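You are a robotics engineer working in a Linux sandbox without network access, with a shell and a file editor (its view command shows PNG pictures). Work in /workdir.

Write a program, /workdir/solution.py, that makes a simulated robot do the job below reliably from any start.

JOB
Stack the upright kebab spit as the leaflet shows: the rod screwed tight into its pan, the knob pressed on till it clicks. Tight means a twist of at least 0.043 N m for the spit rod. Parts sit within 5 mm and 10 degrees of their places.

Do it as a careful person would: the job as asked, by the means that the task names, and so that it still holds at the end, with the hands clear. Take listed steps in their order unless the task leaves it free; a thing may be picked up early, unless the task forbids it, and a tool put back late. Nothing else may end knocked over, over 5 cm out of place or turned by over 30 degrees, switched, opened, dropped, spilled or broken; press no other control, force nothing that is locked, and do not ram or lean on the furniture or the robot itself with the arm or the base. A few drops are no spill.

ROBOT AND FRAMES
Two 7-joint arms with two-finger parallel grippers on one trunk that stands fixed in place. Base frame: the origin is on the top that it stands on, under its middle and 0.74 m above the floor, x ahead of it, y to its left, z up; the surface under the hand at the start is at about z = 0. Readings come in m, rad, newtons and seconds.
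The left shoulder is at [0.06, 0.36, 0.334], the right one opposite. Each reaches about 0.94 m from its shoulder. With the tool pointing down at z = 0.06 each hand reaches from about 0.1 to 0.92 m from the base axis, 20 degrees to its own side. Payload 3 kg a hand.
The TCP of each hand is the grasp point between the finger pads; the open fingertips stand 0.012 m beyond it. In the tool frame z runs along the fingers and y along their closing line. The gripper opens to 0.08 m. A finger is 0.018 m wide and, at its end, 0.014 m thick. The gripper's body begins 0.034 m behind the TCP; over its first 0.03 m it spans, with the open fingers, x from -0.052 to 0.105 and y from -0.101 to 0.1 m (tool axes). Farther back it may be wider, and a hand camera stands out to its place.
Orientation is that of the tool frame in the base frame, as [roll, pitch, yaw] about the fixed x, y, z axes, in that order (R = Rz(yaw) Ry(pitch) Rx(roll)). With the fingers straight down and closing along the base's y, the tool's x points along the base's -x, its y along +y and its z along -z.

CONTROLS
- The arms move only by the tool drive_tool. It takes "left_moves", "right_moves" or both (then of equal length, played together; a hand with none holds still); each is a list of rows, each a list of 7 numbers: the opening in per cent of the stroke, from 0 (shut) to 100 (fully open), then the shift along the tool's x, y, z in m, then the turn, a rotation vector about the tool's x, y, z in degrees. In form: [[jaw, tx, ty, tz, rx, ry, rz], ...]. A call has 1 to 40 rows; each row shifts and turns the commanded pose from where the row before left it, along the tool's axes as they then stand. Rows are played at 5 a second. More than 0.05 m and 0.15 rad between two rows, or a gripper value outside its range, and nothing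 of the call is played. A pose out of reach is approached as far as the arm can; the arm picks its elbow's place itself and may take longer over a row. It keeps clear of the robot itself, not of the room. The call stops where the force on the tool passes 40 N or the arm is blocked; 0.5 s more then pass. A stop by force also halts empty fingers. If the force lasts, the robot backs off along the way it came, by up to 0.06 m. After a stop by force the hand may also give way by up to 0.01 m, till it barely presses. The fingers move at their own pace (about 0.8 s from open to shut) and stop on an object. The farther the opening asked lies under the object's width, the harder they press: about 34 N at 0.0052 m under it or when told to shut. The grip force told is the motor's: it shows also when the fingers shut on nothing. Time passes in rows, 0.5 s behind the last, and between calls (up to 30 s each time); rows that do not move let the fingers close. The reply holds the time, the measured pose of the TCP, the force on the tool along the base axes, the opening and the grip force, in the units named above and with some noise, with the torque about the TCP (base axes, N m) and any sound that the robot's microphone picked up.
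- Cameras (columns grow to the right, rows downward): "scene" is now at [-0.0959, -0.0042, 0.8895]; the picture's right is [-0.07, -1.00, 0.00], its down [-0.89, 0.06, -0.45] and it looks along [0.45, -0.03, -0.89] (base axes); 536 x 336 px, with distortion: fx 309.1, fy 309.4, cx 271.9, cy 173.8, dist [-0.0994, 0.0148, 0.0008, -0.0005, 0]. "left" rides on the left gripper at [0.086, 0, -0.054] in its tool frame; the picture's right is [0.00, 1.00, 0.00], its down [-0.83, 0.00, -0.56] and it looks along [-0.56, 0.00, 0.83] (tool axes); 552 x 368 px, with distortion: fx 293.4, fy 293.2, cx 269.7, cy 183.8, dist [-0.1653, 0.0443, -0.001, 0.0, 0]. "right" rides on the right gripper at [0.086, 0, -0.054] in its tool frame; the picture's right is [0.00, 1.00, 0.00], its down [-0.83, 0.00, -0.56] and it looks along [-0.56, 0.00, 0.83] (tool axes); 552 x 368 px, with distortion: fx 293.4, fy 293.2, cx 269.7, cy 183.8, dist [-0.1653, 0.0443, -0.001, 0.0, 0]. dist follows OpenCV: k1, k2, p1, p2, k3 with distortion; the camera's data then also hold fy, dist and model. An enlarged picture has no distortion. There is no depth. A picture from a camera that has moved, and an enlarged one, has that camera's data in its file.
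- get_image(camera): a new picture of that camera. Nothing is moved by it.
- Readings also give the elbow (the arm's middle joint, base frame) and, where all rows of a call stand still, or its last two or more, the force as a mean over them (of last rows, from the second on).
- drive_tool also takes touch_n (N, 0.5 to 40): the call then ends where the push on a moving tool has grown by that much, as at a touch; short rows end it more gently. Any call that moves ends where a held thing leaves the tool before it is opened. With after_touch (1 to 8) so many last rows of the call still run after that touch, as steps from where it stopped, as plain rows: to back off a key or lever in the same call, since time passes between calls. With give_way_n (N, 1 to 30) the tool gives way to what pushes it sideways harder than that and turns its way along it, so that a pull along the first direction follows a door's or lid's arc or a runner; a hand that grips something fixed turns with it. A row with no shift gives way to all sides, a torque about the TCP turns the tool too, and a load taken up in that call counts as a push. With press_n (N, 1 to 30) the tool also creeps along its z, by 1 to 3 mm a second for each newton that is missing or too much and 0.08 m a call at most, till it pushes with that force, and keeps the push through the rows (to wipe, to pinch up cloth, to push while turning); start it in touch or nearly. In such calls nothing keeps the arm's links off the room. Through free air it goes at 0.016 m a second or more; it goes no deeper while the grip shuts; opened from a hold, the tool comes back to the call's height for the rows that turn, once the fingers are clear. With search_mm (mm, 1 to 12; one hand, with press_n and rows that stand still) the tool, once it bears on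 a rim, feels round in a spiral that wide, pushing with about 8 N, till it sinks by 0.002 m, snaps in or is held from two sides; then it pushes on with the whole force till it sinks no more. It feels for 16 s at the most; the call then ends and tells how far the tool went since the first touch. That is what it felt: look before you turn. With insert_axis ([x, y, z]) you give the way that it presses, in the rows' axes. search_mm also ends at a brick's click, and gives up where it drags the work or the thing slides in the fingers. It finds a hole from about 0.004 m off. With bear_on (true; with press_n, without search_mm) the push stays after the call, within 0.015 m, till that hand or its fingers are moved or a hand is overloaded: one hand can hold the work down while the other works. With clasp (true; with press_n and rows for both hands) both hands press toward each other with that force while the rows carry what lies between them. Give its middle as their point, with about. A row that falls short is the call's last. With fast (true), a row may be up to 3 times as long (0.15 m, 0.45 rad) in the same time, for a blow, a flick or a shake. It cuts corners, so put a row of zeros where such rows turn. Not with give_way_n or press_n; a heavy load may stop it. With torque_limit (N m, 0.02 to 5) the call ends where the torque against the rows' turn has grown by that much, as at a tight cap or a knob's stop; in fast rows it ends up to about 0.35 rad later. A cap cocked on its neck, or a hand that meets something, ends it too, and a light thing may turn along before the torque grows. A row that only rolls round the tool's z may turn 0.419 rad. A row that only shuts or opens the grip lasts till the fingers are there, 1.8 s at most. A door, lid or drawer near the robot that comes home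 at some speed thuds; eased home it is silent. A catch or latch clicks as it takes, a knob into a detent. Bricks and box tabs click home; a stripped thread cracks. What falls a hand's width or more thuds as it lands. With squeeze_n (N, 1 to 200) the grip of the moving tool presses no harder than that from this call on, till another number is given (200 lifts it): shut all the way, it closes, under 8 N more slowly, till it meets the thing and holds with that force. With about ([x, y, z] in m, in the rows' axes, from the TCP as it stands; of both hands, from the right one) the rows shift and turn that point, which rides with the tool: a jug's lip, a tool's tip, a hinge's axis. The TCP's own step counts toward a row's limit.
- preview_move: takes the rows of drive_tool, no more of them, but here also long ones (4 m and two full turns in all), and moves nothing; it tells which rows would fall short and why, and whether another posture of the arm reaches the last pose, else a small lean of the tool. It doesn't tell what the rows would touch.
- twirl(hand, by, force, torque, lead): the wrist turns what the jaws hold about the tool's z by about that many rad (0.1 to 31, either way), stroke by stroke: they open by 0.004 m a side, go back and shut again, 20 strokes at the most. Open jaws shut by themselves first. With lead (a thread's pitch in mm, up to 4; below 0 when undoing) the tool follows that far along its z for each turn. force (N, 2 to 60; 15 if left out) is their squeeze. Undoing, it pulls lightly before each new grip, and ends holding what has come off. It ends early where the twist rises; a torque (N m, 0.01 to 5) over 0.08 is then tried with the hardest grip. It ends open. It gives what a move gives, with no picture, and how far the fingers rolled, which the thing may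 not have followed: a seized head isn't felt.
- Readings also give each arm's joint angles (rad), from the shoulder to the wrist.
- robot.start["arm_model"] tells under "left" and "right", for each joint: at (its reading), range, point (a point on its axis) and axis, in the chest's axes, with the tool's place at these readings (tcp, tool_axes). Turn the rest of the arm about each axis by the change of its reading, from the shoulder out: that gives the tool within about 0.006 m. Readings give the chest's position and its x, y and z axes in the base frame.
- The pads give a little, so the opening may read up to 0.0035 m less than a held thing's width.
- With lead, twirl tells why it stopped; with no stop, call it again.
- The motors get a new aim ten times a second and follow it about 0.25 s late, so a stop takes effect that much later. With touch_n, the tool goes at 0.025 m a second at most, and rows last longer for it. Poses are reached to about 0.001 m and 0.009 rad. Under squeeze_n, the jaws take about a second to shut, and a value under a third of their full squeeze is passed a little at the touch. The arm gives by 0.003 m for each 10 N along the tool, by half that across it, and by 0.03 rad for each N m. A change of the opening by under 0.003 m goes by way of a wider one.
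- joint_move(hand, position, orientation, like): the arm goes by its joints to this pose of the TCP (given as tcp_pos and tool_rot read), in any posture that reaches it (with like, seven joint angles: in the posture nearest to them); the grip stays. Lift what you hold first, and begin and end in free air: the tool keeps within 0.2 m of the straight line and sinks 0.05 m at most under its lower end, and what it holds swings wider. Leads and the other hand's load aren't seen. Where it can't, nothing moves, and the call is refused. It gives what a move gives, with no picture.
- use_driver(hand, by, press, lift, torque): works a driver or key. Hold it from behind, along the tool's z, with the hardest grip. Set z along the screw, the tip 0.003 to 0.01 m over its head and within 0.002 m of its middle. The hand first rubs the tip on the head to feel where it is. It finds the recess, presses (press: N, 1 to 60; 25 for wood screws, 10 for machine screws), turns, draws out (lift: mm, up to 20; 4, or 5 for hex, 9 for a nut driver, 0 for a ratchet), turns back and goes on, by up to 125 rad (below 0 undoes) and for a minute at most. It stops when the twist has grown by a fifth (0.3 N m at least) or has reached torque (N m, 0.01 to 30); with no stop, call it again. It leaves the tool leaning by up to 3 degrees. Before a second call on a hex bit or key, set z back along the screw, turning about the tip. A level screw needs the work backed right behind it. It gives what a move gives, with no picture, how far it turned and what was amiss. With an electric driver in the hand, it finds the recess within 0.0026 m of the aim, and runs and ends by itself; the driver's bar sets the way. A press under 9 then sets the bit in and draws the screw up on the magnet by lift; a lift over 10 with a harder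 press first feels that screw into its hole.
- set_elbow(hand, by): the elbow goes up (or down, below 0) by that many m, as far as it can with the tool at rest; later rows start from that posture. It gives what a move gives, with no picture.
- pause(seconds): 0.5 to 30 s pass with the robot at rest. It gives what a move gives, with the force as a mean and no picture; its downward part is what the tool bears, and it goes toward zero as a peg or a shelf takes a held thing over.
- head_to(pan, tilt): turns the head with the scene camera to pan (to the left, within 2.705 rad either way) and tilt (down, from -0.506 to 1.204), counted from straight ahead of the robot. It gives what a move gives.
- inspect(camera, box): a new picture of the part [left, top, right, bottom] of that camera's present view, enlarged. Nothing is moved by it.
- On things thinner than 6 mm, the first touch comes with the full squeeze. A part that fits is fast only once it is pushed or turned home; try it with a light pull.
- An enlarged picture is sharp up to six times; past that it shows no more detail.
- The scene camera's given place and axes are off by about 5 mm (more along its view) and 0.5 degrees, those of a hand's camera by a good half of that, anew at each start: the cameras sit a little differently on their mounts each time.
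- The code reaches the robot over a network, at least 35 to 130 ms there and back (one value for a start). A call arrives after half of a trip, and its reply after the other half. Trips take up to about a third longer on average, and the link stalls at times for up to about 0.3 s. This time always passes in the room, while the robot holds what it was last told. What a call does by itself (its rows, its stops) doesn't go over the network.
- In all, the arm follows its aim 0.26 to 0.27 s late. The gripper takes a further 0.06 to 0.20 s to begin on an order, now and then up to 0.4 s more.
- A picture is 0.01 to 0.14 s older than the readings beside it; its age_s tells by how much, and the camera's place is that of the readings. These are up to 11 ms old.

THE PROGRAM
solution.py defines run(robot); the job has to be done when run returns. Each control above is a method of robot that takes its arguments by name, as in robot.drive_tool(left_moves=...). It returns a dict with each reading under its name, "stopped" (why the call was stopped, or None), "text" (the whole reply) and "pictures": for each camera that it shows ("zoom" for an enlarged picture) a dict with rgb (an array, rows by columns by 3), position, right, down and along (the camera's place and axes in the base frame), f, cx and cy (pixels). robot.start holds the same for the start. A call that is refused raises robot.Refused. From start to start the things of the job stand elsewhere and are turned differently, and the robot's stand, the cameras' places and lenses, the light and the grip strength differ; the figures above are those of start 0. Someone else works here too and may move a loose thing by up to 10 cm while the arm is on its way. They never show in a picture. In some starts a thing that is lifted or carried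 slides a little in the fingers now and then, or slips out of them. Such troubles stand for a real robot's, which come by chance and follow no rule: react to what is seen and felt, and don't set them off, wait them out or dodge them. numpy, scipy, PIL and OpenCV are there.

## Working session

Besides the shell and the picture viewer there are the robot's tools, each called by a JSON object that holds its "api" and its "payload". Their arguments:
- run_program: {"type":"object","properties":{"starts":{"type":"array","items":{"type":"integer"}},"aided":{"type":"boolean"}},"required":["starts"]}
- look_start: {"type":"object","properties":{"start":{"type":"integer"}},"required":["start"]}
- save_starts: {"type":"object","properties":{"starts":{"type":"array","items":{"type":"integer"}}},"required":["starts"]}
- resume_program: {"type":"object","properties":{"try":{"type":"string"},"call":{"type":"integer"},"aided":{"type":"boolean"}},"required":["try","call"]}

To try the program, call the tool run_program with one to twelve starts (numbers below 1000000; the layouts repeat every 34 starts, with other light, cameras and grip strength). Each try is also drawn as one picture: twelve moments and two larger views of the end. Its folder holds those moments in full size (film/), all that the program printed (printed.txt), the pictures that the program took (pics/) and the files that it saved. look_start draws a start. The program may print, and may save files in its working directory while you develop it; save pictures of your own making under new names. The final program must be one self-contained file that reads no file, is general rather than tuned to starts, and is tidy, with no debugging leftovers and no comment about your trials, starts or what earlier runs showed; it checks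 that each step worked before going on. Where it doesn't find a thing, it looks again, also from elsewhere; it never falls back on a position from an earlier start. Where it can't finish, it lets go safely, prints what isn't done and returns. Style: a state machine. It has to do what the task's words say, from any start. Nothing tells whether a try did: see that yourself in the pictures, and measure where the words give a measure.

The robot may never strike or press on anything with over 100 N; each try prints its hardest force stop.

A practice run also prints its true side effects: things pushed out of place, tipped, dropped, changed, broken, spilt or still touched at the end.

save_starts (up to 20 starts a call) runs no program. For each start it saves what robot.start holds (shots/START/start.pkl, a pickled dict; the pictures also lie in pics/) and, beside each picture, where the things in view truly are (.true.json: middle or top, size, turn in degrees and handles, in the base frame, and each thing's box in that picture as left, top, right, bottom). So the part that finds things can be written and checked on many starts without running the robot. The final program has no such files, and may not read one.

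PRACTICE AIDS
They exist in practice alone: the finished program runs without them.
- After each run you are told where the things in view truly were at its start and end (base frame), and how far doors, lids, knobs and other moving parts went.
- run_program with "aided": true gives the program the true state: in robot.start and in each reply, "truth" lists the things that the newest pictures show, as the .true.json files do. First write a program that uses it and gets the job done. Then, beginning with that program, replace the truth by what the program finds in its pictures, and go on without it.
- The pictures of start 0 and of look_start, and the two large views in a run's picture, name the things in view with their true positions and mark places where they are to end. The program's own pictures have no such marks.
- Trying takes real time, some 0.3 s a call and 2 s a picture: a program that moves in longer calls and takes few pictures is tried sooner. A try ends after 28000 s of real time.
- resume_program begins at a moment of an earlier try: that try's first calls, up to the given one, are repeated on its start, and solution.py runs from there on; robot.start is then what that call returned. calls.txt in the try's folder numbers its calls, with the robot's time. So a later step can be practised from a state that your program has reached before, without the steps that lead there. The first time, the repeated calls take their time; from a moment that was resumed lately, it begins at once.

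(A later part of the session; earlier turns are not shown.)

```bash
cd /workdir && cat src/f_job.py
```

```text
# ---------------------------------------------------------------- the job

# How far above its foot each thing is pinched, and how hard.
PINCH = dict.fromkeys(SLICES, 0.01) | {"knob": 0.014, "rod": 0.107}
SQUEEZE = dict.fromkeys(SLICES, 15) | {"knob": 200, "rod": 200}
PAD = 0.005    # the pinch lies this far beyond the TCP
PLAY = 0.016   # the fingers open this much wider than the thing
HOVER = 0.07
# The tool's turns that are tried: about the thing's axis, and away from it (degrees).
YAWS = np.radians(np.arange(0, 360, 10))
LEANS = (0, -9, 9, -18, 18, -27, 27, -38, 38)
FALLEN_LEANS = (56, 64, 72, -81, -90)
# The side steps that feel for a hole.
NUDGES = 0.0013 * np.array([(0, 0), (-1, 0), (1, 0), (0, 1), (0, -1), (-2, 0), (2, 0),
                            (1.2, 1.4), (-1.2, -1.4), (1.2, -1.4), (-1.2, 1.4)])
LOOSE_KINDS = SLICES + ("knob", "holder")
SEARCH_PLACES = [(0.25, 0.45), (0.5, 0.42), (0.45, 0.15), (0.17, 0.12), (0.17, -0.14), (0.48, -0.2), (0.3, -0.38)]
TIGHT_TORQUE = 1.5 * 0.043
THREAD_TURNS = 6
# A step is tried again where it fails or where its pictures make no sense, up to so many times.
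TROUBLES = (Retry, ValueError, IndexError, cv2.error)
TROUBLES_PER_STEP = 14


def grid(*ranges):
    return [a.ravel() for a in np.meshgrid(*ranges)]


@dataclass
class Grasp:
    """The tool's pose for taking a part, and the posture to start from."""
    part: Part
    position: np.ndarray
    rotation: np.ndarray
    above: np.ndarray
    cost: float


class Job:
    """The state machine. Each state is a method that returns the next one."""

    def __init__(self, robot):
        self.link = Link(robot)
        self.arms = [Arm(self.link, "left"), Arm(self.link, "right")]
        self.arm = self.eye = self.arms[0]   # the arm that works and the one that watches, mostly the same
        self.scene_cast = colour_cast(robot.start["pictures"]["scene"])
        self.random = np.random.default_rng(0)
        self.room, self.pan = Room(), None
        self.things, self.rejected = [], []
        self.step = self.troubles = 0
        self.part = None          # the thing that is to be taken next
        self.views = []           # the pictures of it so far
        self.held = None          # the thing in the fingers, in the tool's axes
        self.last_grasp = None
        self.way_out = None       # where the hand came down from
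        self.released = False     # this step's thing has left the fingers and may be on the spit
        self.turned = 0.0
        self.clicked = False

    def run(self):
        state = self.withdraw
        while state:
            try:
                state = state()
            except TROUBLES as trouble:
                print(f"{self.kind}: {trouble}")
                self.troubles += 1
                again = getattr(trouble, "state", None) or self.recover
                state = again if self.troubles <= TROUBLES_PER_STEP else self.give_up

    # ---- what stands where

    @property
    def kind(self):
        return STEPS[min(self.step, len(STEPS) - 1)]

    @property
    def stack_top(self):
        return HUB_TOP + sum(SHAPES[kind][1] for kind in STEPS[:self.step] if kind in SLICES)

    def spit_posts(self):
        if self.pan is None or not (self.step or self.released):
            return []
        stack = self.stack_top + 0.018 * self.released * (self.kind in SLICES)
        return [(*self.pan.centre[:2], 0.03, stack), (*self.pan.centre[:2], 0.013, SPIT_TOP + 0.015)]

    def hides(self, eye, points):
        """Which points the leaflet, a wall or the spit hides from the eye."""
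        hidden = self.room.hides(eye, points)
        for x, y, radius, top in self.spit_posts():
            for height in np.arange(points[..., 2].max(), min(top + 0.005, eye[2]), 0.01):
                rays = points + (eye - points) * (height - points[..., 2:]) / (eye[2] - points[..., 2:])
                hidden |= np.linalg.norm(rays[..., :2] - (x, y), axis=-1) < radius + 0.008
        return hidden

    def see(self, views, area=WORK_AREA, least=0.4):
        """(score, thing) for what lies on the table. The rod is in its holder, or else where it fell on its way."""
        found = find_things(views, self.hides, LOOSE_KINDS, area, least)
        if self.kind != "rod":
            return found
        if self.last_grasp:
            way = np.array([self.last_grasp.position[:2], self.pan.centre[:2]])
            score, rod = Map(views, way.min(0) - 0.2, way.max(0) + 0.2, 0.014, self.hides).fallen_rod()
            if score > 0.7 and self.promising(rod):
                return found + [(score, rod)]
        return found + [(score, Part.standing("rod", thing.centre, ROD_FOOT_IN_HOLDER))
                        for score, thing in found if thing.kind == "holder"]

    def promising(self, thing):
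        """Whether it is of the kind wanted and has not already proved to be something else."""
        return thing.kind == self.kind and all(thing.distance(other) > 0.025 for other in self.rejected)

    def note(self, found):
        """Takes what was found as the things on the table, each once; what lies far from the leaflet comes last."""
        self.things, far_right = [], self.room.leaflet_sides[0] - 0.17
        for _, thing in sorted(found, key=lambda f: 3 * max(far_right - f[1].centre[1], 0) - f[0]):
            rivals = [other for other in self.things if (other.kind == "rod") == (thing.kind == "rod")]
            if all(thing.distance(other) > 0.03 for other in rivals):
                self.things.append(thing)

    def replace_part(self, part):
        self.things = [thing for thing in self.things if thing is not self.part] + [part] * (part is not None)
        self.part = part

    def ground(self, part, points):
        """How high the ground is under points round a part. What does not show the table's colour counts as a board."""
        heights = np.zeros(points.shape[:-1])
        if self.views:
            flat = (points * [1, 1, 0]).reshape(len(points), -1, 3)
            pixels = [view.project(flat) for view in self.views]
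            table = [view.paint("table", view.sample(p)) * view.inside(p) for view, p in zip(self.views, pixels)]
            heights = BOARD_TOP * (np.max(table, 0) < 0.5).reshape(heights.shape)
        for x, y, radius, top in [thing.post() for thing in self.things if thing is not part]:
            heights = np.maximum(heights, top * (np.linalg.norm(points[..., :2] - (x, y), axis=-1) < radius + 0.003))
        from_pan = np.linalg.norm(points[..., :2] - self.pan.centre[:2], axis=-1)
        return np.maximum(heights, HUB_TOP * ((from_pan < 0.032) | (np.abs(from_pan - 0.081) < 0.01)))

    # ---- moving about

    def other(self, arm):
        return self.arms[arm is self.arms[0]]

    def planner(self, arm, without=None, spit=True, other_rests=False):
        other = self.other(arm)
        posts = [thing.post() for thing in self.things + [self.pan] if thing and thing is not without]
        return Planner(arm.chain, self.room, posts + self.spit_posts() * spit,
                       other.chain.balls(REST if other_rests else other.posture, self.load(other))[:2])

    def load(self, arm):
        """Balls round the arm's fingers and what they hold."""
        return FINGER_BALLS + (self.held.balls() if self.held and arm is self.arm else [])

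    def variety(self):
        """Extra costs by the tool's yaw, so that a new try comes from a new side."""
        return 2 * min(self.troubles, 2) * (1 + np.cos(YAWS - self.random.uniform(0, 2 * np.pi)))

    def travel(self, arm, goal):
        if np.abs(arm.posture - goal).max() < 0.03:
            return
        legs = self.planner(arm).path(arm.posture, goal, self.load(arm))
        if legs is None:
            raise Retry(f"there is no clear path for the {arm.name} arm")
        for leg in legs:
            stopped = arm.go(leg)
            if stopped:
                raise Retry(stopped)

    def take_over(self, arm):
        """Makes this arm the working one and sends the other one to rest."""
        self.travel(self.other(arm), REST)
        self.arm = self.eye = arm

    def park(self):
        self.travel(self.eye, REST)
        self.travel(self.arm, REST)
        self.take_over(self.arm)

    def rise(self):
        """Goes back up the way that the hand came down."""
        place, self.way_out = self.way_out, None
        stopped = place is not None and self.arm.move(place)
        if stopped:
            raise Retry(stopped)

    def view_posture(self, point, distance, not_from=()):
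        """A posture for the watching arm to look at a point from another side than the places given, or None."""
        yaws, leans = grid(YAWS, np.radians([0, -15, -30, 15]))
        rotations = pointing_down(yaws, leans)
        place, gaze = self.eye.camera()
        positions = point - rotations @ (place + distance * gaze)
        costs = np.maximum(-3 * leans, 9 * leans) + np.resize(self.variety(), len(yaws))
        for place in not_from:
            costs += 12 * np.maximum(0.75 - np.linalg.norm(rotations @ gaze - unit(point - place), axis=1), 0)
        for _, _, q in self.planner(self.eye).postures(positions, rotations, costs, self.eye.posture, FINGER_BALLS):
            return q
        return None

    def face(self, point, distance, not_from=()):
        q = self.view_posture(point, distance, not_from)
        if q is None:
            raise Retry("there is no posture to look from")
        self.travel(self.eye, q)

    # ---- measuring

    def measure_pan(self):
        view = self.eye.look(self.pan.centre, 0.11)
        bare = ("silhouette", "line") if self.step == 0 else ("silhouette",)
        pan = fit_pan(view, self.pan, bare)
        if pan is None:
            raise Retry("the pan is not where it was")
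        self.pan = pan

    def measure_part(self):
        """Takes one more picture of the part and fits it to all of them."""
        self.views.append(self.arm.look(self.part.centre, 0.08 if self.kind == "rod" else 0.055))
        part, support = fit_loose(self.views, self.part)
        if support.mean() < 0.53 or support.min() < 0.3:
            self.rejected.append(self.part)
            raise Retry("it is not where it seemed to be")
        self.replace_part(part)

    def measure_held(self, reach=0.02):
        part = self.held.out_of(*self.arm.pose)
        if self.kind == "rod":
            part = fit_held_rod(self.eye.look(part.at(0), 0.045), part, self.arm.pose[0], reach)
        else:
            part = fit_held(self.arm.look(part.centre, 0.04), part)
        if part is None:
            raise Retry("it does not show in the fingers as it should")
        self.held = part.into(*self.arm.pose)

    # ---- planning grasps and deliveries

    def delivery_heights(self, held):
        """How low the held thing's foot goes over the pan, and where it hovers before."""
        if held.kind == "rod":
            return ROD_FOOT_LOOSE, HUB_TOP + 0.035
        if held.kind == "knob":
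            return KNOB_FOOT_HOME, SPIT_TOP + 0.04
        room_under_palm = (PALM + held.at(0)[2]) / max(-held.axis[2], 0.3)
        return max(self.stack_top + 0.002, SPIT_TOP + 0.004 - room_under_palm), SPIT_TOP + 0.04

    def plan_delivery(self, arm, held):
        """(cost, posture) with the held thing upright over the pan and free to sink to its place, or None."""
        low, high = self.delivery_heights(held)
        rotations = pointing_down(YAWS) @ swing(held.axis, -UP)
        positions = np.append(self.pan.centre[:2], high) - rotations @ held.at(0)
        planner, drop = self.planner(arm, spit=False, other_rests=True), UP * (high - low)
        for cost, _, q in planner.postures(positions, rotations, self.variety(), arm.posture, pull=0.1):
            if planner.follow(q, -drop) is not None:
                return cost, q
        for cost, _, q in planner.postures(positions - drop, rotations, self.variety(), arm.posture, pull=0.1):
            above = planner.follow(q, drop)
            if above is not None:
                return cost, above
        return None

    def grasp_poses(self, part, on_spit):
        """Positions and rotations of the tool for pinching the part with the fingertips clear, and their costs.

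        In narrow places the hand leans and pinches off the middle: across a slice or the knob, along a fallen rod.
        """
        fallen_rod = part.fallen and part.kind == "rod"
        leans = (0,) if on_spit else FALLEN_LEANS if part.fallen else LEANS
        shares = (0, 0.5, 1) if fallen_rod else (0,) if on_spit or part.kind == "rod" else (0, -0.4, 0.4, 0.7, 1)
        leans, shares, yaws = grid(np.radians(leans), shares, part.heading + YAWS)
        frames = swing(UP, part.axis) @ pointing_down(yaws)
        rotations = frames @ turn("y", -leans)
        aside = 0.028 * frames[..., 2] if fallen_rod else 0.62 * part.radius * frames[..., 0]
        positions = part.at(PINCH[part.kind]) + shares[:, None] * aside - PAD * rotations[..., 2]
        if part.kind == "knob" and not part.fallen:
            positions += 0.01 * (leans > math.radians(20))[:, None] * UP
        across = np.outer((-1, 1), part.radius + np.array([0.005, 0.013, 0.022]))
        tips = positions[:, None] + np.stack(grid((-0.009, 0, 0.009), across, FINGERTIP), -1) @ transposed(rotations)
        lack = np.maximum(self.ground(part, tips) + 0.002 - tips[..., 2], 0).max(1)
        positions += UP * np.minimum(lack, 0.008 if fallen_rod else 0.0028)[:, None]
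        costs = 5 * np.abs(leans) + 7 * shares ** 2 + 500 * lack + np.resize(self.variety(), len(yaws))
        return positions, rotations, costs, list(zip(leans, shares))

    def plan_grasp(self, arm, part, on_spit=False):
        """The best grasp that this arm can also deliver, or None."""
        positions, rotations, costs, grips = self.grasp_poses(part, on_spit)
        planner = self.planner(arm, without=part, spit=not on_spit, other_rests=True)
        deliveries = {}
        for cost, k, q in planner.postures(positions, rotations, costs, arm.posture, pull=0.1):
            if grips[k] not in deliveries:
                deliveries[grips[k]] = self.plan_delivery(arm, part.into(positions[k], rotations[k]))
            for way in (UP,) if part.kind == "rod" or on_spit else (-rotations[k, :, 2], UP):
                above = planner.follow(q, way * HOVER) if deliveries[grips[k]] else None
                if above is not None:
                    return Grasp(part, positions[k], rotations[k], above, cost + deliveries[grips[k]][0])
        return None

    def best_grasp(self, part, on_spit=False, loyalty=0.5):
        """The arm that can best take the part, and its grasp. Where neither can, the nearer arm and None."""
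        plans = [(arm, self.plan_grasp(arm, part, on_spit)) for arm in self.arms]
        return min(((arm, plan) for arm, plan in plans if plan), default=(self.arms[int(part.centre[1] < 0)], None),
                   key=lambda choice: choice[1].cost + loyalty * (choice[0] is not self.arm))
< truncated lines 302-328 >
...rings a hand straight above a thing on the pan's axis. Returns the grasp and the thing, placed anew."""
        self.views = []
        arm, plan = self.best_grasp(part, on_spit=True, loyalty=2)
        if plan is None:
            raise Retry("neither hand can reach it on the spit")
        self.take_over(arm)
        self.hover(plan)
        before = self.pan.centre
        self.measure_pan()
        return plan, part.moved(np.append(self.pan.centre - before, np.zeros(3)))

    @property
    def foot_height(self):
        return self.held.out_of(*self.arm.pose).at(0)[2]

    def lower_to(self, height, aside=(0, 0), **options):
        """Brings the held thing upright over the pan's middle with its foot at that height. Tells if it was stopped."""
        rotation = self.arm.pose[1]
        if angle_between(rotation @ self.held.axis, UP) > math.radians(1):
            rotation = swing(rotation @ self.held.axis, UP) @ rotation
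        across = rotation[:2, 1] @ [[0, -1], [1, 0]], rotation[:2, 1]
        foot = np.append(self.pan.centre[:2] + np.dot(aside, across), height)
        stopped = self.arm.move(foot - rotation @ self.held.at(0), rotation, **options)
        if not self.arm.holds(self.held):
            raise Retry("it slipped from the fingers")
        return stopped

    def sink_to(self, height, aside):
        """Lowers the held thing gently, going on after a mere graze. Tells if it was held up."""
        before = np.inf
        while self.lower_to(height, aside, step=0.002, touch_n=3):
            if self.foot_height > before - 0.0005:
                return True
            before = self.foot_height
        return False

    def feel_in(self, heights, deep_enough):
        """Lowers the held thing by those heights. Where it catches, tries a little to each side; returns which."""
        wide = 1
        for nudge in NUDGES:
            self.lower_to(heights[0], wide * nudge, touch_n=5)
            for height in heights[1:]:
                if self.sink_to(height, wide * nudge):
                    break
            caught = self.foot_height
            if caught < deep_enough:
                return wide * nudge
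            if not nudge.any() and self.kind in SLICES and caught > SPIT_TOP - 0.005:
                wide = 2.5
            heights = [caught + 0.004] + [height for height in heights if height < caught]
            self.arm.shift(UP * 0.004)
        raise Retry("it does not go in")

    def let_go(self):
        self.arm.open(2 * self.held.radius + PLAY)
        self.held, self.released = None, True
        self.way_out = self.arm.pose[0] * [1, 1, 0] + UP * self.way_out[2]
        self.take_over(self.arm)
        self.rise()

    def next_step(self):
        self.step, self.troubles, self.released, self.rejected = self.step + 1, 0, False, []
        return self.choose if self.step < len(STEPS) else self.finish

    # ---- states

    def withdraw(self):
        """Draws each hand straight to its own side, clear of the window beside the table."""
        for arm in self.arms[::-1]:
            x, y, z = arm.pose[0]
            if y > arm.chain.shoulder[1]:
                arm.move(np.array([x, max(arm.chain.shoulder[1], y - 0.25), z + 0.05]))
        return self.survey

    def survey(self):
        """Looks over the table with the head's camera."""
        self.park()
        self.link.call("head_to", pan=0.0, tilt=1.15)
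        whole = View(self.link.call("get_image", camera="scene")["pictures"]["scene"], self.scene_cast)
        tiles = [View(self.link.call("inspect", camera="scene", box=box)["pictures"]["zoom"], self.scene_cast)
                 for box in tile_boxes(whole)]
        if self.pan is None:
            self.room = read_room(whole)
        for _, pan in find_things(tiles, self.room.hides, ["pan"])[:1]:
            if self.pan is None or pan.distance(self.pan) > 0.02:
                self.pan = pan
        self.note(self.see(tiles))
        return self.choose

    def search(self):
        """Sweeps the table with the hands' cameras for what the head's camera does not show."""
        found, pans = [], []
        for x, y in SEARCH_PLACES:
            self.take_over(self.arms[y < 0])
            q = self.view_posture(np.array([x, y, 0.0]), 0.36)
            if q is not None:
                self.travel(self.eye, q)
                views = [self.eye.look()]
                found += self.see(views)
                pans += [] if self.pan else find_things(views, self.hides, ["pan"])
        self.pan = max(pans, key=lambda f: f[0])[1] if pans else self.pan
        self.note(found)
        self.rejected = []
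        if self.pan is None or not any(thing.kind == self.kind for thing in self.things):
            raise Retry("it is nowhere to be seen")
        return self.choose

    def choose(self):
        """Decides what to do next from what is known."""
        if self.held:
            return self.carry
        if self.released:
            return self.verify
        wanted = [thing for thing in self.things if self.promising(thing)]
        if self.pan is None or not wanted:
            return self.search
        if not all(arm.calibrated for arm in self.arms):
            return self.calibrate
        self.part, self.views = wanted[0], []
        self.take_over(self.best_grasp(self.part)[0])
        return self.examine

    def calibrate(self):
        """Finds how a hand's camera sits on its mount, from four pictures of the pan."""
        self.take_over(next(arm for arm in self.arms[::-1] if not arm.calibrated))
        views = []
        for distance in (0.26, 0.15, 0.21, 0.18):
            self.face(self.pan.at(HUB_TOP), distance, [view.position for view in views])
            views.append(self.arm.look(self.pan.centre, 0.12))
        pan, support = fit(views, self.pan, FLAT, WIDEST, mount_spread=[0.003] * 3 + [0.005] * 3)
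        if support.min() < 0.45:
            raise Retry("the pictures of the pan do not agree")
        self.pan, self.arm.mount_error, self.arm.calibrated = pan, views[0].mount_error, True
        return self.choose

    def examine(self):
        """Looks at the part from two sides, to be sure of its kind and to find its pose."""
        distance = 0.22 if self.kind == "rod" else 0.18
        self.face(self.part.centre, distance)
        self.views = [self.arm.look(self.part.centre, 0.1)]
        area = self.part.centre[:2] + np.array([[-0.16], [0.16]])
        seen = [thing for _, thing in self.see(self.views, area, 0.25)]
        self.things = [next((s for s in seen if s.kind == thing.kind and s.distance(thing) < 0.04), thing)
                       if thing is not self.part else thing for thing in self.things]
        same = [s for s in seen
                if s.kind == self.kind and s.fallen == self.part.fallen and s.distance(self.part) < 0.045]
        if not same:
            self.rejected.append(self.part)
            raise Retry("it is not where it seemed to be")
        self.replace_part(same[0])
        self.face(self.part.centre, distance, [self.views[0].position])
        self.measure_part()
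        return self.grasp

    def grasp(self):
        """Measures the part once more from right above it, takes it and lifts it."""
        arm, plan = self.best_grasp(self.part, loyalty=4)
        if plan is None:
            self.rejected.append(self.part)
            raise Retry("neither hand can take it")
        if arm is not self.arm:
            self.take_over(arm)
            self.views = self.views[-1:]
        self.hover(plan)
        self.measure_part()
        if angle_between(self.part.axis, plan.part.axis) > math.radians(8):
            raise Retry("it lies otherwise than it seemed to", self.grasp)
        self.close_on(plan, self.part)
        self.last_grasp = plan
        self.replace_part(None)
        self.rise()
        return self.carry

    def carry(self):
        """Brings the held thing over the pan and measures both; with the other hand's camera if this hand lies flat."""
        plan = self.plan_delivery(self.arm, self.held)
        if plan is None:
            raise Retry("there is no way to bring it over the pan")
        self.travel(self.arm, plan[1])
        if not self.arm.holds(self.held):
            raise Retry("it slipped from the fingers")
        position, rotation = self.arm.pose
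        self.way_out = position
        if angle_between(rotation[:, 2], -UP) > math.radians(48):
            self.eye = self.other(self.arm)
            behind_hand = position - np.outer((0.05, 0.15), rotation[:, 2])
            self.face(self.pan.at(HUB_TOP), 0.33, [*behind_hand, self.pan.at(0.3)])
        self.measure_pan()
        self.measure_held()
        return {"rod": self.seat_rod, "knob": self.set_knob}.get(self.kind, self.thread_slice)

    def seat_rod(self):
        """Feels for the hub's top beside the hole, sights the thread again and sets it into the hole."""
        beside = (0, 0.012)
        if not (self.lower_to(HUB_TOP + 0.008, beside, touch_n=3)
                or self.lower_to(HUB_TOP - 0.012, beside, step=0.002, touch_n=3)):
            raise Retry("it does not meet the pan's hub")
        self.held.centre += self.held.axis * (HUB_TOP - self.foot_height)
        self.arm.shift(UP * 0.004)
        self.measure_held(0.012)
        view = self.eye.look(self.pan.at(HUB_TOP), 0.03)
        pan, (support,) = fit([view], self.pan, FLAT, NARROW, sorts=("line", "hole"))
        if support < 0.35:
            raise Retry("the pan's hole is not where it was")
        self.pan = pan
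        self.feel_in([HUB_TOP + 0.003, ROD_FOOT_LOOSE - 0.004], HUB_TOP - 0.003)
        self.way_out = self.arm.pose[0] + UP * HOVER
        self.let_go()
        return self.screw_rod

    def screw_rod(self):
        """Takes the rod again from straight above and turns it in till it is tight."""
        self.close_on(*self.hover_on_spit(Part.standing("rod", self.pan.centre, ROD_FOOT_LOOSE)))
        arm, rod, self.held = self.arm, self.held, None
        for _ in range(8):
            reply = self.link.call("twirl", hand=arm.name, by=12, force=15, torque=TIGHT_TORQUE, lead=1.0)
            self.turned += float(reply["fingers rolled"])
            position, rotation = arm.pose
            arm.open(PLAY)
            arm.move(np.append(self.pan.centre[:2], max(position[2], 0.116)), swing(rotation[:, 2], -UP) @ rotation)
            if "twist" in (reply["stopped"] or ""):
                break
        arm.shut(200)
        tight = "torque grew" in (arm.drive([[0, 0, 0, 0, 0, 4]] * 6, torque_limit=TIGHT_TORQUE)["stopped"] or "")
        arm.open(2 * rod.radius + PLAY)
        hub = self.pan.at(HUB_TOP)
        bared = find_thread(arm.look(hub, 0.03), hub, 0.005) is not None
        if tight and bared and self.turned < 2 * np.pi * (THREAD_TURNS - 1):
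            self.link.call("twirl", hand=arm.name, by=-2 * np.pi, force=30)
            self.turned -= 2 * np.pi
            raise Retry("its thread binds before it is home")
        if not tight:
            raise Retry("it does not come tight")
        self.rise()
        return self.next_step()

    def thread_slice(self):
        """Lowers the slice over the spit's tip and shoulder as far as the hand can go, and lets it slide down."""
        aside = self.feel_in([SPIT_TOP + 0.005, SPIT_SHOULDER + 0.006, SPIT_SHOULDER - 0.008], SPIT_SHOULDER - 0.004)
        self.lower_to(self.delivery_heights(self.held)[0], aside, step=0.004, touch_n=6)
        before = self.pan
        self.measure_pan()
        if self.pan.distance(before) > 0.005:
            raise Retry("the pan has been moved")
        self.pan = before
        self.let_go()
        return self.verify

    def set_knob(self):
        """Sets the knob loosely over the spit's tip."""
        aside = self.feel_in([SPIT_TOP + 0.005, KNOB_FOOT_HOME + 0.008], KNOB_FOOT_HOME + 0.011)
        self.sink_to(KNOB_FOOT_HOME + 0.003, aside)
        self.let_go()
        return self.verify

    def press_knob(self):
        """Presses the knob down with the shut fingertips till it clicks or sits firm at its full depth."""
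        plan, knob = self.hover_on_spit(Part.standing("knob", self.pan.centre, KNOB_FOOT_HOME))
        home = knob.at(knob.height + FINGERTIP)
        self.arm.shut(SQUEEZE["knob"])
        self.arm.move(home + 0.012 * UP, plan.rotation, touch_n=3)
        self.link.sound = None
        for force in (4, 8, 14):
            pressed = self.arm.move(home - 0.009 * UP, plan.rotation, step=0.002, touch_n=force)
            if self.link.sound == "snap":
                break
        self.clicked = self.link.sound == "snap" or bool(pressed) and abs(self.arm.pose[0][2] - home[2]) < 0.0025
        self.rise()
        if not self.clicked:
            raise Retry("it does not click")
        return self.verify

    def verify(self):
        """Looks whether this step's thing sits in its place on the spit."""
        home = {"rod": ROD_FOOT_LOOSE, "knob": KNOB_FOOT_HOME}.get(self.kind, self.stack_top)
        self.face(self.pan.at(0.09), 0.22)
        self.measure_pan()
        view = self.arm.look(self.pan.at((home + SPIT_TOP + 0.015) / 2), 0.07)
        part = fit_on_spit(view, self.kind, self.pan, home)
        if part is None:
            self.released = self.clicked = False
            raise Retry("it is not on the spit")
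        if self.kind == "rod":
            return self.screw_rod
        if part.at(0)[2] > home + 0.006:
            self.close_on(*self.hover_on_spit(part))
            self.released = self.clicked = False
            raise Retry("it sits too high", self.set_knob if self.kind == "knob" else self.thread_slice)
        return self.press_knob if self.kind == "knob" and not self.clicked else self.next_step()

    def recover(self):
        """Gets the hand clear, keeping what it holds, and starts again from a look over the table."""
        if self.held and not self.arm.holds(self.held):
            self.held, self.released = None, True
        if not self.held and self.arm.jaw == 0:
            self.arm.open(2 * SHAPES[self.kind][0] + PLAY)
        if self.way_out is not None and self.arm.pose[0][2] < self.way_out[2] - 0.01:
            self.rise()
        self.way_out = None
        return self.survey

    def finish(self):
        self.clear_hands()
        print("The spit is stacked.")

    def give_up(self):
        self.clear_hands()
        print("Not done:", ", ".join(STEPS[self.step:]))

    def clear_hands(self):
        """Puts a held thing back where it came from and sends the arms to rest, as far as that works."""
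        with contextlib.suppress(*TROUBLES):
            self.recover()
            if self.held:
                self.travel(self.arm, self.last_grasp.above)
                self.way_out = self.arm.pose[0]
                self.arm.move(self.last_grasp.position, step=0.002, touch_n=3)
                self.let_go()
            self.park()


def run(robot):
    Job(robot).run()
```

```bash
cd /workdir && cat src/d_see.py src/d_shape.py src/e_arm.py
```

```text
# ---------------------------------------------------------------- finding things

CELL = 0.002
WORK_AREA = np.array([[0.0, -0.54], [0.7, 0.64]])
LEAFLET_WIDTH = 0.42


def tile_boxes(view):
    """Boxes of a third of the picture's width that together cover the working area."""
    corners = view.project(np.array([[x, y, 0.0] for x in (0.0, 0.3, 0.68) for y in (-0.5, 0.0, 0.58)]))
    low, high = np.maximum(corners.min(0), 0), np.minimum(corners.max(0), view.size)
    size = view.size // 3
    starts = [np.linspace(a, b - s, math.ceil((b - a - 6) / (s - 6))).astype(int) for a, b, s in zip(low, high, size)]
    return [[int(u), int(v), int(u + size[0]), int(v + size[1])] for u in starts[0] for v in starts[1]]


class Map:
    """A level piece of the room as some views show it, seen from above."""

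    def __init__(self, views, low, high, height, hides=None):
        xs, ys = (np.arange(a, b, CELL) for a, b in zip(low, high))
        self.points = np.stack(np.meshgrid(xs, ys, [height], indexing="ij"), -1)[:, :, 0]
        self.view = views[0]
        colours, count = 0, 0
        for view in views:
            pixels = view.project(self.points)
            colours, count = colours + view.sample(pixels) * view.inside(pixels)[..., None], count + view.inside(pixels)
        self.colours = colours / np.maximum(count, 1)[..., None]
        self.seen = count > 0
        if hides:
            self.seen &= ~hides(self.view.position, self.points)

    def paint(self, kind):
        return (self.view.paint(kind, self.colours) * self.seen).astype(np.float32)

    def share(self, kind, inner, outer):
        """For each place, how much of a ring round it has that kind's colour."""
        reach = math.ceil(outer / CELL)
        ring = within(CELL * np.hypot(*np.mgrid[-reach:reach + 1, -reach:reach + 1]), inner, outer, CELL)
        return cv2.filter2D(self.paint(kind), -1, ring / ring.sum(), borderType=cv2.BORDER_CONSTANT)

    def blobs(self, kind, least):
        """(score, x, y) of the places where that kind's colour fills a disc of its size and no more, the best first."""
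        radius = SHAPES[kind][0]
        score = self.share(kind, 0.007 if kind in SLICES else -1, radius - 0.001)
        score -= 2 * self.share(kind, radius + 0.01, radius + 0.022)
        if f"{kind} skin" in PAINTS:
            score *= 0.4 + 0.8 * np.minimum(self.share(f"{kind} skin", radius - 0.006, radius + 0.008) / 0.08, 1)
        if kind == "tomato":
            score -= 0.6 * self.share("patty", 0.007, radius - 0.003)
        found = []
        while score.max() > least:
            best = np.unravel_index(score.argmax(), score.shape)
            found.append((float(score[best]), *self.points[best][:2]))
            score[np.linalg.norm(self.points - self.points[best], axis=-1) < 1.6 * radius] = 0
        return found

    def fallen_rod(self):
        """(score, rod) for the clearest grey line of the rod's length that is lighter than both its sides."""
        grey, steel = cv2.blur(self.colours.min(-1).astype(np.float32), (2, 2)), self.paint("rod")
        cells = CELL * np.moveaxis(np.mgrid[-55:56, -55:56], 0, -1)
        found = []
        for yaw in np.radians(np.arange(0, 180, 4)):
            frame = turn("z", yaw) @ turn("y", np.pi / 2)
            aside = np.round(0.009 / CELL * frame[:2, 1]).astype(int)
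            ridge = steel * stands_out(grey, np.roll(grey, aside, (0, 1)), np.roll(grey, -aside, (0, 1)))
            along, line = np.abs(cells @ frame[:2, 2]), np.abs(cells @ frame[:2, 1]) < 0.0016
            on, beyond = line & (along < 0.052), line & (along > 0.085) & (along < 0.11)
            score = cv2.filter2D(ridge, -1, on / on.sum() - beyond / beyond.sum())
            middle = self.points[np.unravel_index(score.argmax(), score.shape)]
            found.append((float(score.max()), Part("rod", middle, frame)))
        return max(found, key=lambda f: f[0])


def read_room(view):
    """The walls, where the table's colour ends, and the leaflet, a band of paper with table before and beside it."""
    plan = Map([view], (0.2, -0.6), (0.9, 0.9), 0.0)
    xs, ys = plan.points[:, 0, 0], plan.points[0, :, 1]
    table = cv2.blur(plan.paint("table"), (3, 3))
    side_wall = ys[np.flatnonzero(table.mean(0) > 0.2)[-1]]
    back_wall = xs[np.flatnonzero(table.mean(1) > 0.1)[-1]]
    ahead, aside = CELL * np.mgrid[-25:26, -125:126]
    sheet = (ahead >= 0) & (np.abs(aside) < LEAFLET_WIDTH / 2)
    before = (ahead < 0) & (ahead > -0.015) & (np.abs(aside) < LEAFLET_WIDTH / 2)
    beside = (ahead >= 0) & (ahead < 0.02) & (np.abs(aside) > LEAFLET_WIDTH / 2) & (np.abs(aside) < 0.23)
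    pattern = 2 * sheet / sheet.sum() - before / before.sum() - beside / beside.sum()
    score = cv2.filter2D(plan.paint("paper") - table, -1, pattern)
    score[(xs < 0.4) | (xs > back_wall - 0.12)] = -9
    front, middle, _ = plan.points[np.unravel_index(score.argmax(), score.shape)]
    return Room(side_wall - 0.008, back_wall - 0.008, front - 0.008,
                (middle - LEAFLET_WIDTH / 2 - 0.008, middle + LEAFLET_WIDTH / 2 + 0.008))


def find_things(views, hides, kinds, area=WORK_AREA, least=0.4):
    """The things of those kinds that the views show, the clearest first, each with its score."""
    plan = Map(views, *area, 0.014, hides)
    things = []
    blobs = [(*blob, kind) for kind in kinds for blob in plan.blobs(kind, least)]
    for score, x, y, kind in sorted(blobs, reverse=True):
        part = Part.standing(kind, (x, y), BOARD_TOP / 2 * (kind in SLICES))
        if all(part.distance(other) > 0.7 * (part.radius + other.radius) for _, other in things):
            things.append((score, part))
    return things


# ---------------------------------------------------------------- fitting outlines

def slice_outline(kind, face):
    """The edges of a slice with a bulging side and a flat face of that radius."""
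    radius, height = SHAPES[kind]
    return {"silhouette": [(height * (1 + s) / 2, radius + (face - radius) * s * s) for s in np.linspace(-1, 1, 5)],
            "line": [(height, face)], "hole": [(height - 0.0009, 0.0051)]}


# Each thing's edges: its silhouette, and circles that are a hole's rim or some other line.
# Each is the hull of a few rings (height, radius).
OUTLINES = {
    "pan": {"silhouette": [(0.018, 0.088)], "line": [(0.02, 0.024)], "hole": [(0.0189, 0.0033)]},
    "holder": {"silhouette": [(0.0, 0.0424), (0.04, 0.0424)], "line": [(0.04, 0.0424)]},
    "knob": {"silhouette": [(0.0, 0.0126), (0.01, 0.0134), (0.02, 0.0128), (0.0267, 0.0117), (0.03, 0.0052)],
             "line": [(0.0267, 0.0115)]},
    "rod": {"line": [(0.012, 0.004), (0.12, 0.004)]},
    "patty": {"silhouette": [(0.0, 0.024), (0.005, 0.028), (0.013, 0.028), (0.018, 0.024)], "hole": [(0.0174, 0.0054)]},
    "onion": slice_outline("onion", 0.0262),
    "tomato": slice_outline("tomato", 0.026),
    "zucchini": slice_outline("zucchini", 0.0224),
    "lemon": slice_outline("lemon", 0.0238),
}
CONTRAST = np.array([[1 / 3, 2, 0], [1 / 3, -2, 2], [1 / 3, 0, -2]])
EDGE_NOISE = 0.0004
THREAD_MIDDLE, THREAD_RADIUS = 0.0055, 0.003
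# The spread of a thing that can only slide on the table.
FLAT = [0.01, 0.01, 0, 0, 0, 0]
# How far from the outline its edges are looked for, in each round of a fit.
NARROW = (0.003, 0.002, 0.001, 0.001)
WIDE = (0.006, 0.004, 0.003, 0.002, 0.001)
WIDEST = (0.02, 0.014, 0.009, *WIDE, 0.001)


def hull_edge(view, part, rings, count):
    """Points round the hull of some rings as the view sees it, in the part's axes, and their normals in the picture."""
    angles = np.radians(np.arange(45, 405, 90 if part.kind == "holder" else 5))
    points = np.array([(r * math.cos(a), r * math.sin(a), h) for h, r in rings for a in angles])
    pixels = view.project(part.place(points))
    hull = cv2.convexHull(pixels.astype(np.float32), returnPoints=False)[:, 0]
    hull = np.append(hull, hull[0])
    way = np.append(0, np.cumsum(np.linalg.norm(np.diff(pixels[hull], axis=0), axis=1)))
    stops = np.linspace(0, way[-1], count, endpoint=False)
    points = np.stack([np.interp(stops, way, c) for c in points[hull].T], -1)
    along = unit(np.diff(pixels[hull], axis=0))[np.searchsorted(way, stops, "right") - 1]
    return points, along[:, ::-1] * [1, -1]


class Edge:
    """One of a part's edges, as found near to where a view should show it."""

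    def __init__(self, view, part, reach, sort):
        hole = sort == "hole"
        self.view, self.scale = view, abs(view.metres_per_pixel(part.centre))
        self.points, self.normals = hull_edge(view, part, OUTLINES[part.kind][sort], 24 if hole else 72)
        pixels = view.project(part.place(self.points))
        window = max(2, round(0.0015 / self.scale))
        span = math.ceil(2 * reach / self.scale) + 2 * window
        steps = np.arange(-span, span + 1)
        lines = pixels[:, None] + steps[:, None] * self.normals[:, None]
        sideways = self.normals[:, None, ::-1] * [1, -1]
        colours = np.mean([view.sample(lines + k * sideways) for k in (-1.5, 0, 1.5)], 0)
        slopes = gaussian_filter1d(colours @ CONTRAST, 1.0, 1, order=1) / (colours.mean((1, 2))[:, None, None] + 10)
        slope = np.maximum(slopes[..., 0], 0) if hole else np.linalg.norm(slopes, axis=-1)
        strength = np.sqrt(slope)
        if sort == "silhouette":
            surfaces = [kind for kind in (part.kind, f"{part.kind} skin") if kind in PAINTS or kind == "pan"]
            paint = uniform_filter1d(np.max([view.paint(kind, colours) for kind in surfaces], 0), 2 * window + 1, 1)
            strength *= np.clip(0.2 + np.roll(paint, window + 1, 1) - np.roll(paint, -window - 1, 1), 0.1, 1)
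        peaks = (slope > np.roll(slope, 1, 1)) & (slope >= np.roll(slope, -1, 1)) & (np.abs(steps) <= span - 2 * window)
        score = strength * peaks * view.inside(lines) * np.exp(-0.5 * (steps * self.scale / reach) ** 2)
        rows, best = np.arange(len(pixels)), np.clip(score.argmax(1), 1, 2 * span - 1)
        before, at, after = (slope[rows, best + k] for k in (-1, 0, 1))
        fine = 0.5 * (before - after) / np.minimum(before + after - 2 * at, -1e-9)
        self.found = pixels + (steps[best] + np.clip(fine, -1, 1))[:, None] * self.normals
        self.visible = view.inside(pixels)
        self.strength = strength[rows, best] * (score[rows, best] > 0) * self.visible
        self.weights = np.minimum(self.strength / 0.12, 1)

    def misses(self, part):
        """How far the part's edge lies outside of what was found, in metres."""
        return ((self.view.project(part.place(self.points)) - self.found) * self.normals).sum(1) * self.scale

    def residuals(self, part, noise):
        misses = self.misses(part) / noise
        return np.sign(misses) * np.sqrt(np.log1p(misses ** 2) * self.weights * 12 / len(misses))

    def support(self, part):
        """How well the picture bears the edge out, from 0 to 1."""
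        near = np.exp(-0.5 * (self.misses(part) / (0.0009 if part.kind == "patty" else 0.0006)) ** 2)
        return float((np.tanh(self.strength / 0.2) * near).sum() / max(self.visible.sum(), len(near) / 2))


def fit(views, guess, spread, reaches=WIDE, axes=np.eye(3), sorts=None, mount_spread=None):
    """Fits a part's outline to the views. The spread tells how far it may be from the guess, along and about the axes.

    With a mount spread the error of the camera's mount is fitted too. Returns the part and each view's support.
    """
    sorts = [sort for sort in OUTLINES[guess.kind] if not sorts or sort in sorts]
    spread = np.append(spread, mount_spread or np.zeros(6))
    free = np.flatnonzero(spread)
    values = np.zeros(12)

    def unpack(x):
        values[free] = x * spread[free]
        if mount_spread:
            for view in views:
                view.mount(values[6:].copy())
        return guess.moved((values[:6].reshape(2, 3) @ axes.T).ravel())

    def residuals(x):
        part = unpack(x)
        return np.concatenate([x] + [edge.residuals(part, max(reach / 3, EDGE_NOISE)) for edge in edges])

    x = np.zeros(len(free))
    for reach in reaches:
        part = unpack(x)
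        used = sorts if reach <= NARROW[0] else sorts[:1]
        edges = [Edge(view, part, reach, sort) for sort in used for view in views]
        x = least_squares(residuals, x, max_nfev=12, ftol=1e-4).x
    part = unpack(x)
    return part, np.reshape([edge.support(part) for edge in edges], (-1, len(views))).mean(0)


def fit_pan(view, guess, sorts):
    """The pan, if the view shows it within a few centimetres of the guess."""
    def refined(start):
        return fit([view], Part.standing("pan", start.centre), FLAT, NARROW + NARROW, sorts=sorts)

    best = refined(guess)
    for x, y in itertools.product((0, -0.02, 0.02), repeat=2):
        if best[1].mean() < 0.55:
            start = guess.moved(np.array([x, y, 0, 0, 0, 0]))
            best = best_fit([best, refined(fit([view], start, [0.01, 0.01, 0.004, 0, 0, 0], sorts=sorts)[0])])
    return best[0] if best[1].mean() > 0.4 else None


def best_fit(fits):
    return max(fits, key=lambda f: f[1].mean())


def fit_loose(views, guess):
    """Fits a thing that lies somewhere near the guess. Returns it and each view's support."""
    if guess.kind == "rod" and guess.fallen:
        return fit_fallen_rod(views, guess)
    if guess.kind == "rod":
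        holders = [Part.standing("holder", guess.centre, yaw=yaw) for yaw in (0, np.pi / 6, -np.pi / 6)]
        holder, support = best_fit(fit(views, g, [0.01, 0.01, 0, 0, 0, 0.3]) for g in holders)
        return Part.standing("rod", holder.centre, ROD_FOOT_IN_HOLDER), support
    part, support = fit_resting(views, guess)
    if support.mean() < 0.7:
        sight = views[0].position - guess.centre
        others = [Part(guess.kind, guess.centre + sight * lift / sight[2], guess.frame) for lift in (0.01, 0.02)]
        if guess.kind == "knob":
            frames = turn("z", np.radians(np.arange(0, 360, 30))) @ turn("y", np.pi / 2)
            others += [Part("knob", guess.centre, frame) for frame in frames]
        other, other_support = best_fit(fit_resting(views, other) for other in others)
        if other_support.mean() > support.mean() + 0.08:
            part, support = other, other_support
    if part.kind == "knob" and part.fallen and sum(hole_at_top(view, part) for view in views) > 0:
        return fit_resting(views, Part("knob", part.centre, part.frame @ turn("x", np.pi)))
    return part, support


def hole_at_top(view, knob):
    """Above 0 where the view shows the knob's dark hole at its top or a blank foot, below 0 for the opposite."""
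    facing = unit(view.position - knob.centre) @ knob.axis
    across = np.linspace(-0.005, 0.005, 11)
    end = np.stack(np.meshgrid(across, across, [knob.height * (facing > 0)]), -1)[:, :, 0]
    grey = view.sample(view.project(knob.place(end))).mean(-1)
    return facing ** 3 * (0.45 - grey.min() / np.median(grey))


def fit_resting(views, guess):
    """Fits place and tilt, and takes the thing for upright where a tilt is slight or explains nothing."""
    if guess.fallen:
        return fit(views, guess, [0.01, 0.01, 0.006, 0.05, 0.05, 0.3])
    tilted = fit(views, guess, [0.01, 0.01, 0.006, 0.15, 0.15, 0])
    upright = fit(views, Part(guess.kind, tilted[0].centre, np.eye(3)), [0.002, 0.002, 0.004, 0, 0, 0], NARROW)
    slight = angle_between(tilted[0].axis, UP) < math.radians(15 if guess.kind == "knob" else 4.5)
    return upright if slight else best_fit([upright, tilted])


def fit_fallen_rod(views, guess):
    """Closes in on the light line that all views show near the guess. Its foot is the end with the dark thread."""
    def lightness(view, along, aside):
        across = unit(np.cross(axes, middles - view.position))
        return view.sample(view.project((middles + aside * across)[:, None] + axes[:, None] * along[:, None])).min(-1)

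    def darkening(view, way):
        along = way * np.arange(0.046, 0.065, 0.0005)
        profile = np.mean([lightness(view, along, aside)[0] for aside in (-0.002, 0, 0.002)], 0)
        profile = np.log(uniform_filter1d(profile, 5) + 10)
        return (profile[:-7] - profile[7:]).max()

    random = np.random.default_rng(0)
    ends = np.array([guess.at(0), guess.at(guess.height)]) + random.normal(0, 0.015, (8000, 2, 3))
    stops = np.linspace(-0.07, 0.07, 29)
    for blur in np.geomspace(0.005, 0.0005, 8):
        ends[..., 2] = np.maximum(ends[..., 2], 0.003)
        middles, axes = ends.mean(1), unit(ends[:, 1] - ends[:, 0])
        support = np.array([stands_out(*(lightness(view, stops, aside) for aside in (0, -0.006, 0.006))).mean(1)
                            for view in views])
        best = np.argsort(8 * middles[:, 2] - support.sum(0))[:60]
        ends = random.choice(ends[best], 3000) + random.normal(0, blur, (3000, 2, 3))
    middles, axes = middles[best].mean(0, keepdims=True), unit(axes[best].mean(0, keepdims=True))
    way = min((1, -1), key=lambda way: sum(darkening(view, way) for view in views))
    return Part("rod", middles[0], swing(UP, way * axes[0])), support[:, best].mean(1)


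def fit_held(view, grasped):
    """The thing between the fingers: as it was grasped, unless it has clearly slid or tipped. None if it is unseen."""
    axes = view.tool[1]
    part, (support,) = fit([view], grasped, [0.002, 0.001, 0.002, 0.08, 0.08, 0], NARROW, axes)
    best = (support + 0.05, part)
    for slide, sink, tip in itertools.product((-0.007, 0, 0.007), (-0.005, 0, 0.005), (-0.3, 0, 0.3)):
        guess = grasped.moved(np.append(axes @ [slide, 0, sink], axes[:, 1] * tip))
        part, (support,) = fit([view], guess, [0.004, 0.002, 0.004, 0.15, 0.2, 0], axes=axes)
        best = max(best, (support - 3 * np.linalg.norm(part.centre - grasped.centre), part), key=lambda f: f[0])
    return best[1] if best[0] > 0.4 else None


def fit_on_spit(view, kind, pan, lowest):
    """The thing that the view shows on the spit with its foot at that height or above, or None."""
    angles = np.radians(np.arange(0, 360, 10))
    face = np.array([[(r * math.cos(a), r * math.sin(a), SHAPES[kind][1]) for a in angles]
                     for r in (0.012, 0.016, 0.02)])
    best = (0.52, None)
    for foot in np.arange(lowest, SPIT_TOP + 0.004, 1 if kind == "rod" else 0.007):
        guess = Part.standing(kind, pan.centre, foot)
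        tilt = 0.05 if foot == lowest else 0.15
        spread = [0.001, 0.001, 0.003, tilt, tilt, 0]
        part, (support,) = fit([view], guess, spread, NARROW, sorts=("silhouette", "line"))
        if kind == "tomato":
            support *= 1 - view.paint("patty", view.sample(view.project(part.place(face)))).mean()
        best = max(best, (support - 0.08 * (foot > lowest), part), key=lambda f: f[0])
    return best[1]


def find_thread(view, foot, reach):
    """The middle of the rod's bright thread, seen against the dark pan within reach of its foot, or None."""
    across = np.arange(-reach - 0.012, reach + 0.012, 0.0002)
    offsets = np.stack(np.meshgrid(across, across), -1)
    points = foot + offsets @ view.axes[:2]
    grey = view.sample(view.project(points)).mean(-1)
    ground = cv2.morphologyEx(grey, cv2.MORPH_OPEN, np.ones((45, 45), np.uint8))
    shaft = np.roll(cv2.dilate(grey, np.ones((3, 3), np.uint8)), -35, 0)
    shine = (grey - np.maximum(np.maximum(ground, shaft), np.median(grey))) / (np.median(grey) + 20)
    blob = cv2.blur(np.clip(shine, 0, 0.8), (15, 25)) * (np.linalg.norm(offsets, axis=-1) < reach)
    if blob.max() < 0.15:
        return None
    near = np.linalg.norm(offsets - offsets[np.unravel_index(blob.argmax(), blob.shape)], axis=-1) < 0.005
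    return np.average(points[near], 0, np.clip(shine[near] - 0.2, 1e-6, 0.3))


def fit_held_rod(view, rod, fingers, reach):
    """Swings a held rod about the fingers till its thread lies where the view shows it. None if it shows none."""
    pivot = rod.abreast(fingers)
    thread = find_thread(view, rod.at(0), reach)
    if thread is None:
        return None
    ray = unit(thread - view.position)
    for _ in range(3):
        seen_at = rod.at(THREAD_MIDDLE - THREAD_RADIUS / math.tan(max(angle_between(ray, -rod.axis), 0.3)))
        hit = view.position + ray * ((seen_at - view.position) @ rod.axis) / (ray @ rod.axis)
        rod = rod.swung(pivot, unit(pivot - hit))
    return rod


# ---------------------------------------------------------------- the robot

class Link:
    """Calls the robot, and keeps its latest readings and the last sound that it heard."""

    def __init__(self, robot):
        self.robot, self.readings, self.sound = robot, dict(robot.start), None

    def call(self, control, **arguments):
        try:
            reply = getattr(self.robot, control)(**arguments)
        except self.robot.Refused as refusal:
            raise Retry(f"{control} was refused: {refusal}") from None
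        self.readings.update(reply)
        self.sound = ([self.sound] + re.findall(r"\w+", str(reply.get("heard") or "")))[-1]
        return reply


class Arm:
    """One arm with its gripper and its camera."""

    def __init__(self, link, name):
        self.link, self.name = link, name
        self.chain = Chain(link.readings["arm_model"][name], link.readings["chest position"])
        picture = link.readings["pictures"][name]
        self.lens = View(picture, colour_cast(picture), self.pose)
        self.mount_error, self.calibrated = np.zeros(6), False
        self.jaw = 100.0

    def read(self, what):
        return np.array(self.link.readings[f"{self.name}_{what}"], float)

    @property
    def pose(self):
        return self.read("tcp_pos"), Rotation.from_euler("xyz", self.read("tool_rot")).as_matrix()

    @property
    def posture(self):
        return self.read("joint angles")

    def camera(self):
        """The camera's place and line of sight in the tool's axes."""
        position, rotation = self.lens.tool
        return rotation.T @ (self.lens.position - position), rotation.T @ self.lens.axes[2]

    def drive(self, steps, **options):
        rows = [[self.jaw, *map(float, step)] for step in steps]
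        return self.link.call("drive_tool", **{f"{self.name}_moves": rows}, **options)

    def move(self, position, rotation=None, step=0.015, **options):
        """Moves the tool along a straight line. Tells whether something stopped it."""
        start, frame = self.pose
        spin = Rotation.from_matrix(frame.T @ (frame if rotation is None else rotation)).as_rotvec()
        count = min(38, 1 + int(max(np.linalg.norm(position - start) / step, np.linalg.norm(spin) / 0.08)))
        frames = frame @ Rotation.from_rotvec(np.outer(np.arange(count) / count, spin)).as_matrix()
        steps = [[*(f.T @ (position - start) / count), *np.degrees(spin / count)] for f in frames]
        return self.drive(steps + [np.zeros(6)] * 2, **options)["stopped"]

    def shift(self, offset, **options):
        return self.move(self.pose[0] + offset, **options)

    def go(self, q, splits=3):
        """Moves by the joints. Where the robot refuses, goes by halves, and drives the last short stretch."""
        position, rotation = self.chain.pose(q)
        try:
            return self.link.call("joint_move", hand=self.name, position=position.tolist(), like=q.tolist(),
                                  orientation=Rotation.from_matrix(rotation).as_euler("xyz").tolist())["stopped"]
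        except Retry:
            if np.abs(q - self.posture).max() < 0.4:
                return self.move(position, rotation)
            if not splits:
                raise
        return self.go((q + self.posture) / 2, splits - 1) or self.go(q, splits - 1)

    def open(self, width=STROKE):
        self.jaw = 100 * min(width / STROKE, 1.0)
        self.drive([np.zeros(6)])

    def shut(self, force):
        self.jaw = 0.0
        self.drive([np.zeros(6)], squeeze_n=force)

    def holds(self, part):
        return self.jaw == 0 and 1.7 * part.radius - 0.002 < self.read("width") < 2 * part.radius + 0.003

    def look(self, point=None, radius=None):
        """A picture from the hand camera: enlarged round a point, or else the whole view."""
        if point is None:
            picture = self.link.call("get_image", camera=self.name)["pictures"][self.name]
            return View(picture, self.lens.cast, self.pose, self.mount_error)
        (position, rotation), (first_position, first_rotation) = self.pose, self.lens.tool
        point = first_position + first_rotation @ rotation.T @ (point - position)
        half = self.lens.size * min(radius / abs(self.lens.metres_per_pixel(point)) / self.lens.size[1], 0.5)
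        middle = np.clip(self.lens.project(point), half, self.lens.size - half)
        box = [int(v) for v in (*(middle - half), *(middle + half))]
        picture = self.link.call("inspect", camera=self.name, box=box)["pictures"]["zoom"]
        return View(picture, self.lens.cast, self.pose, self.mount_error)
```

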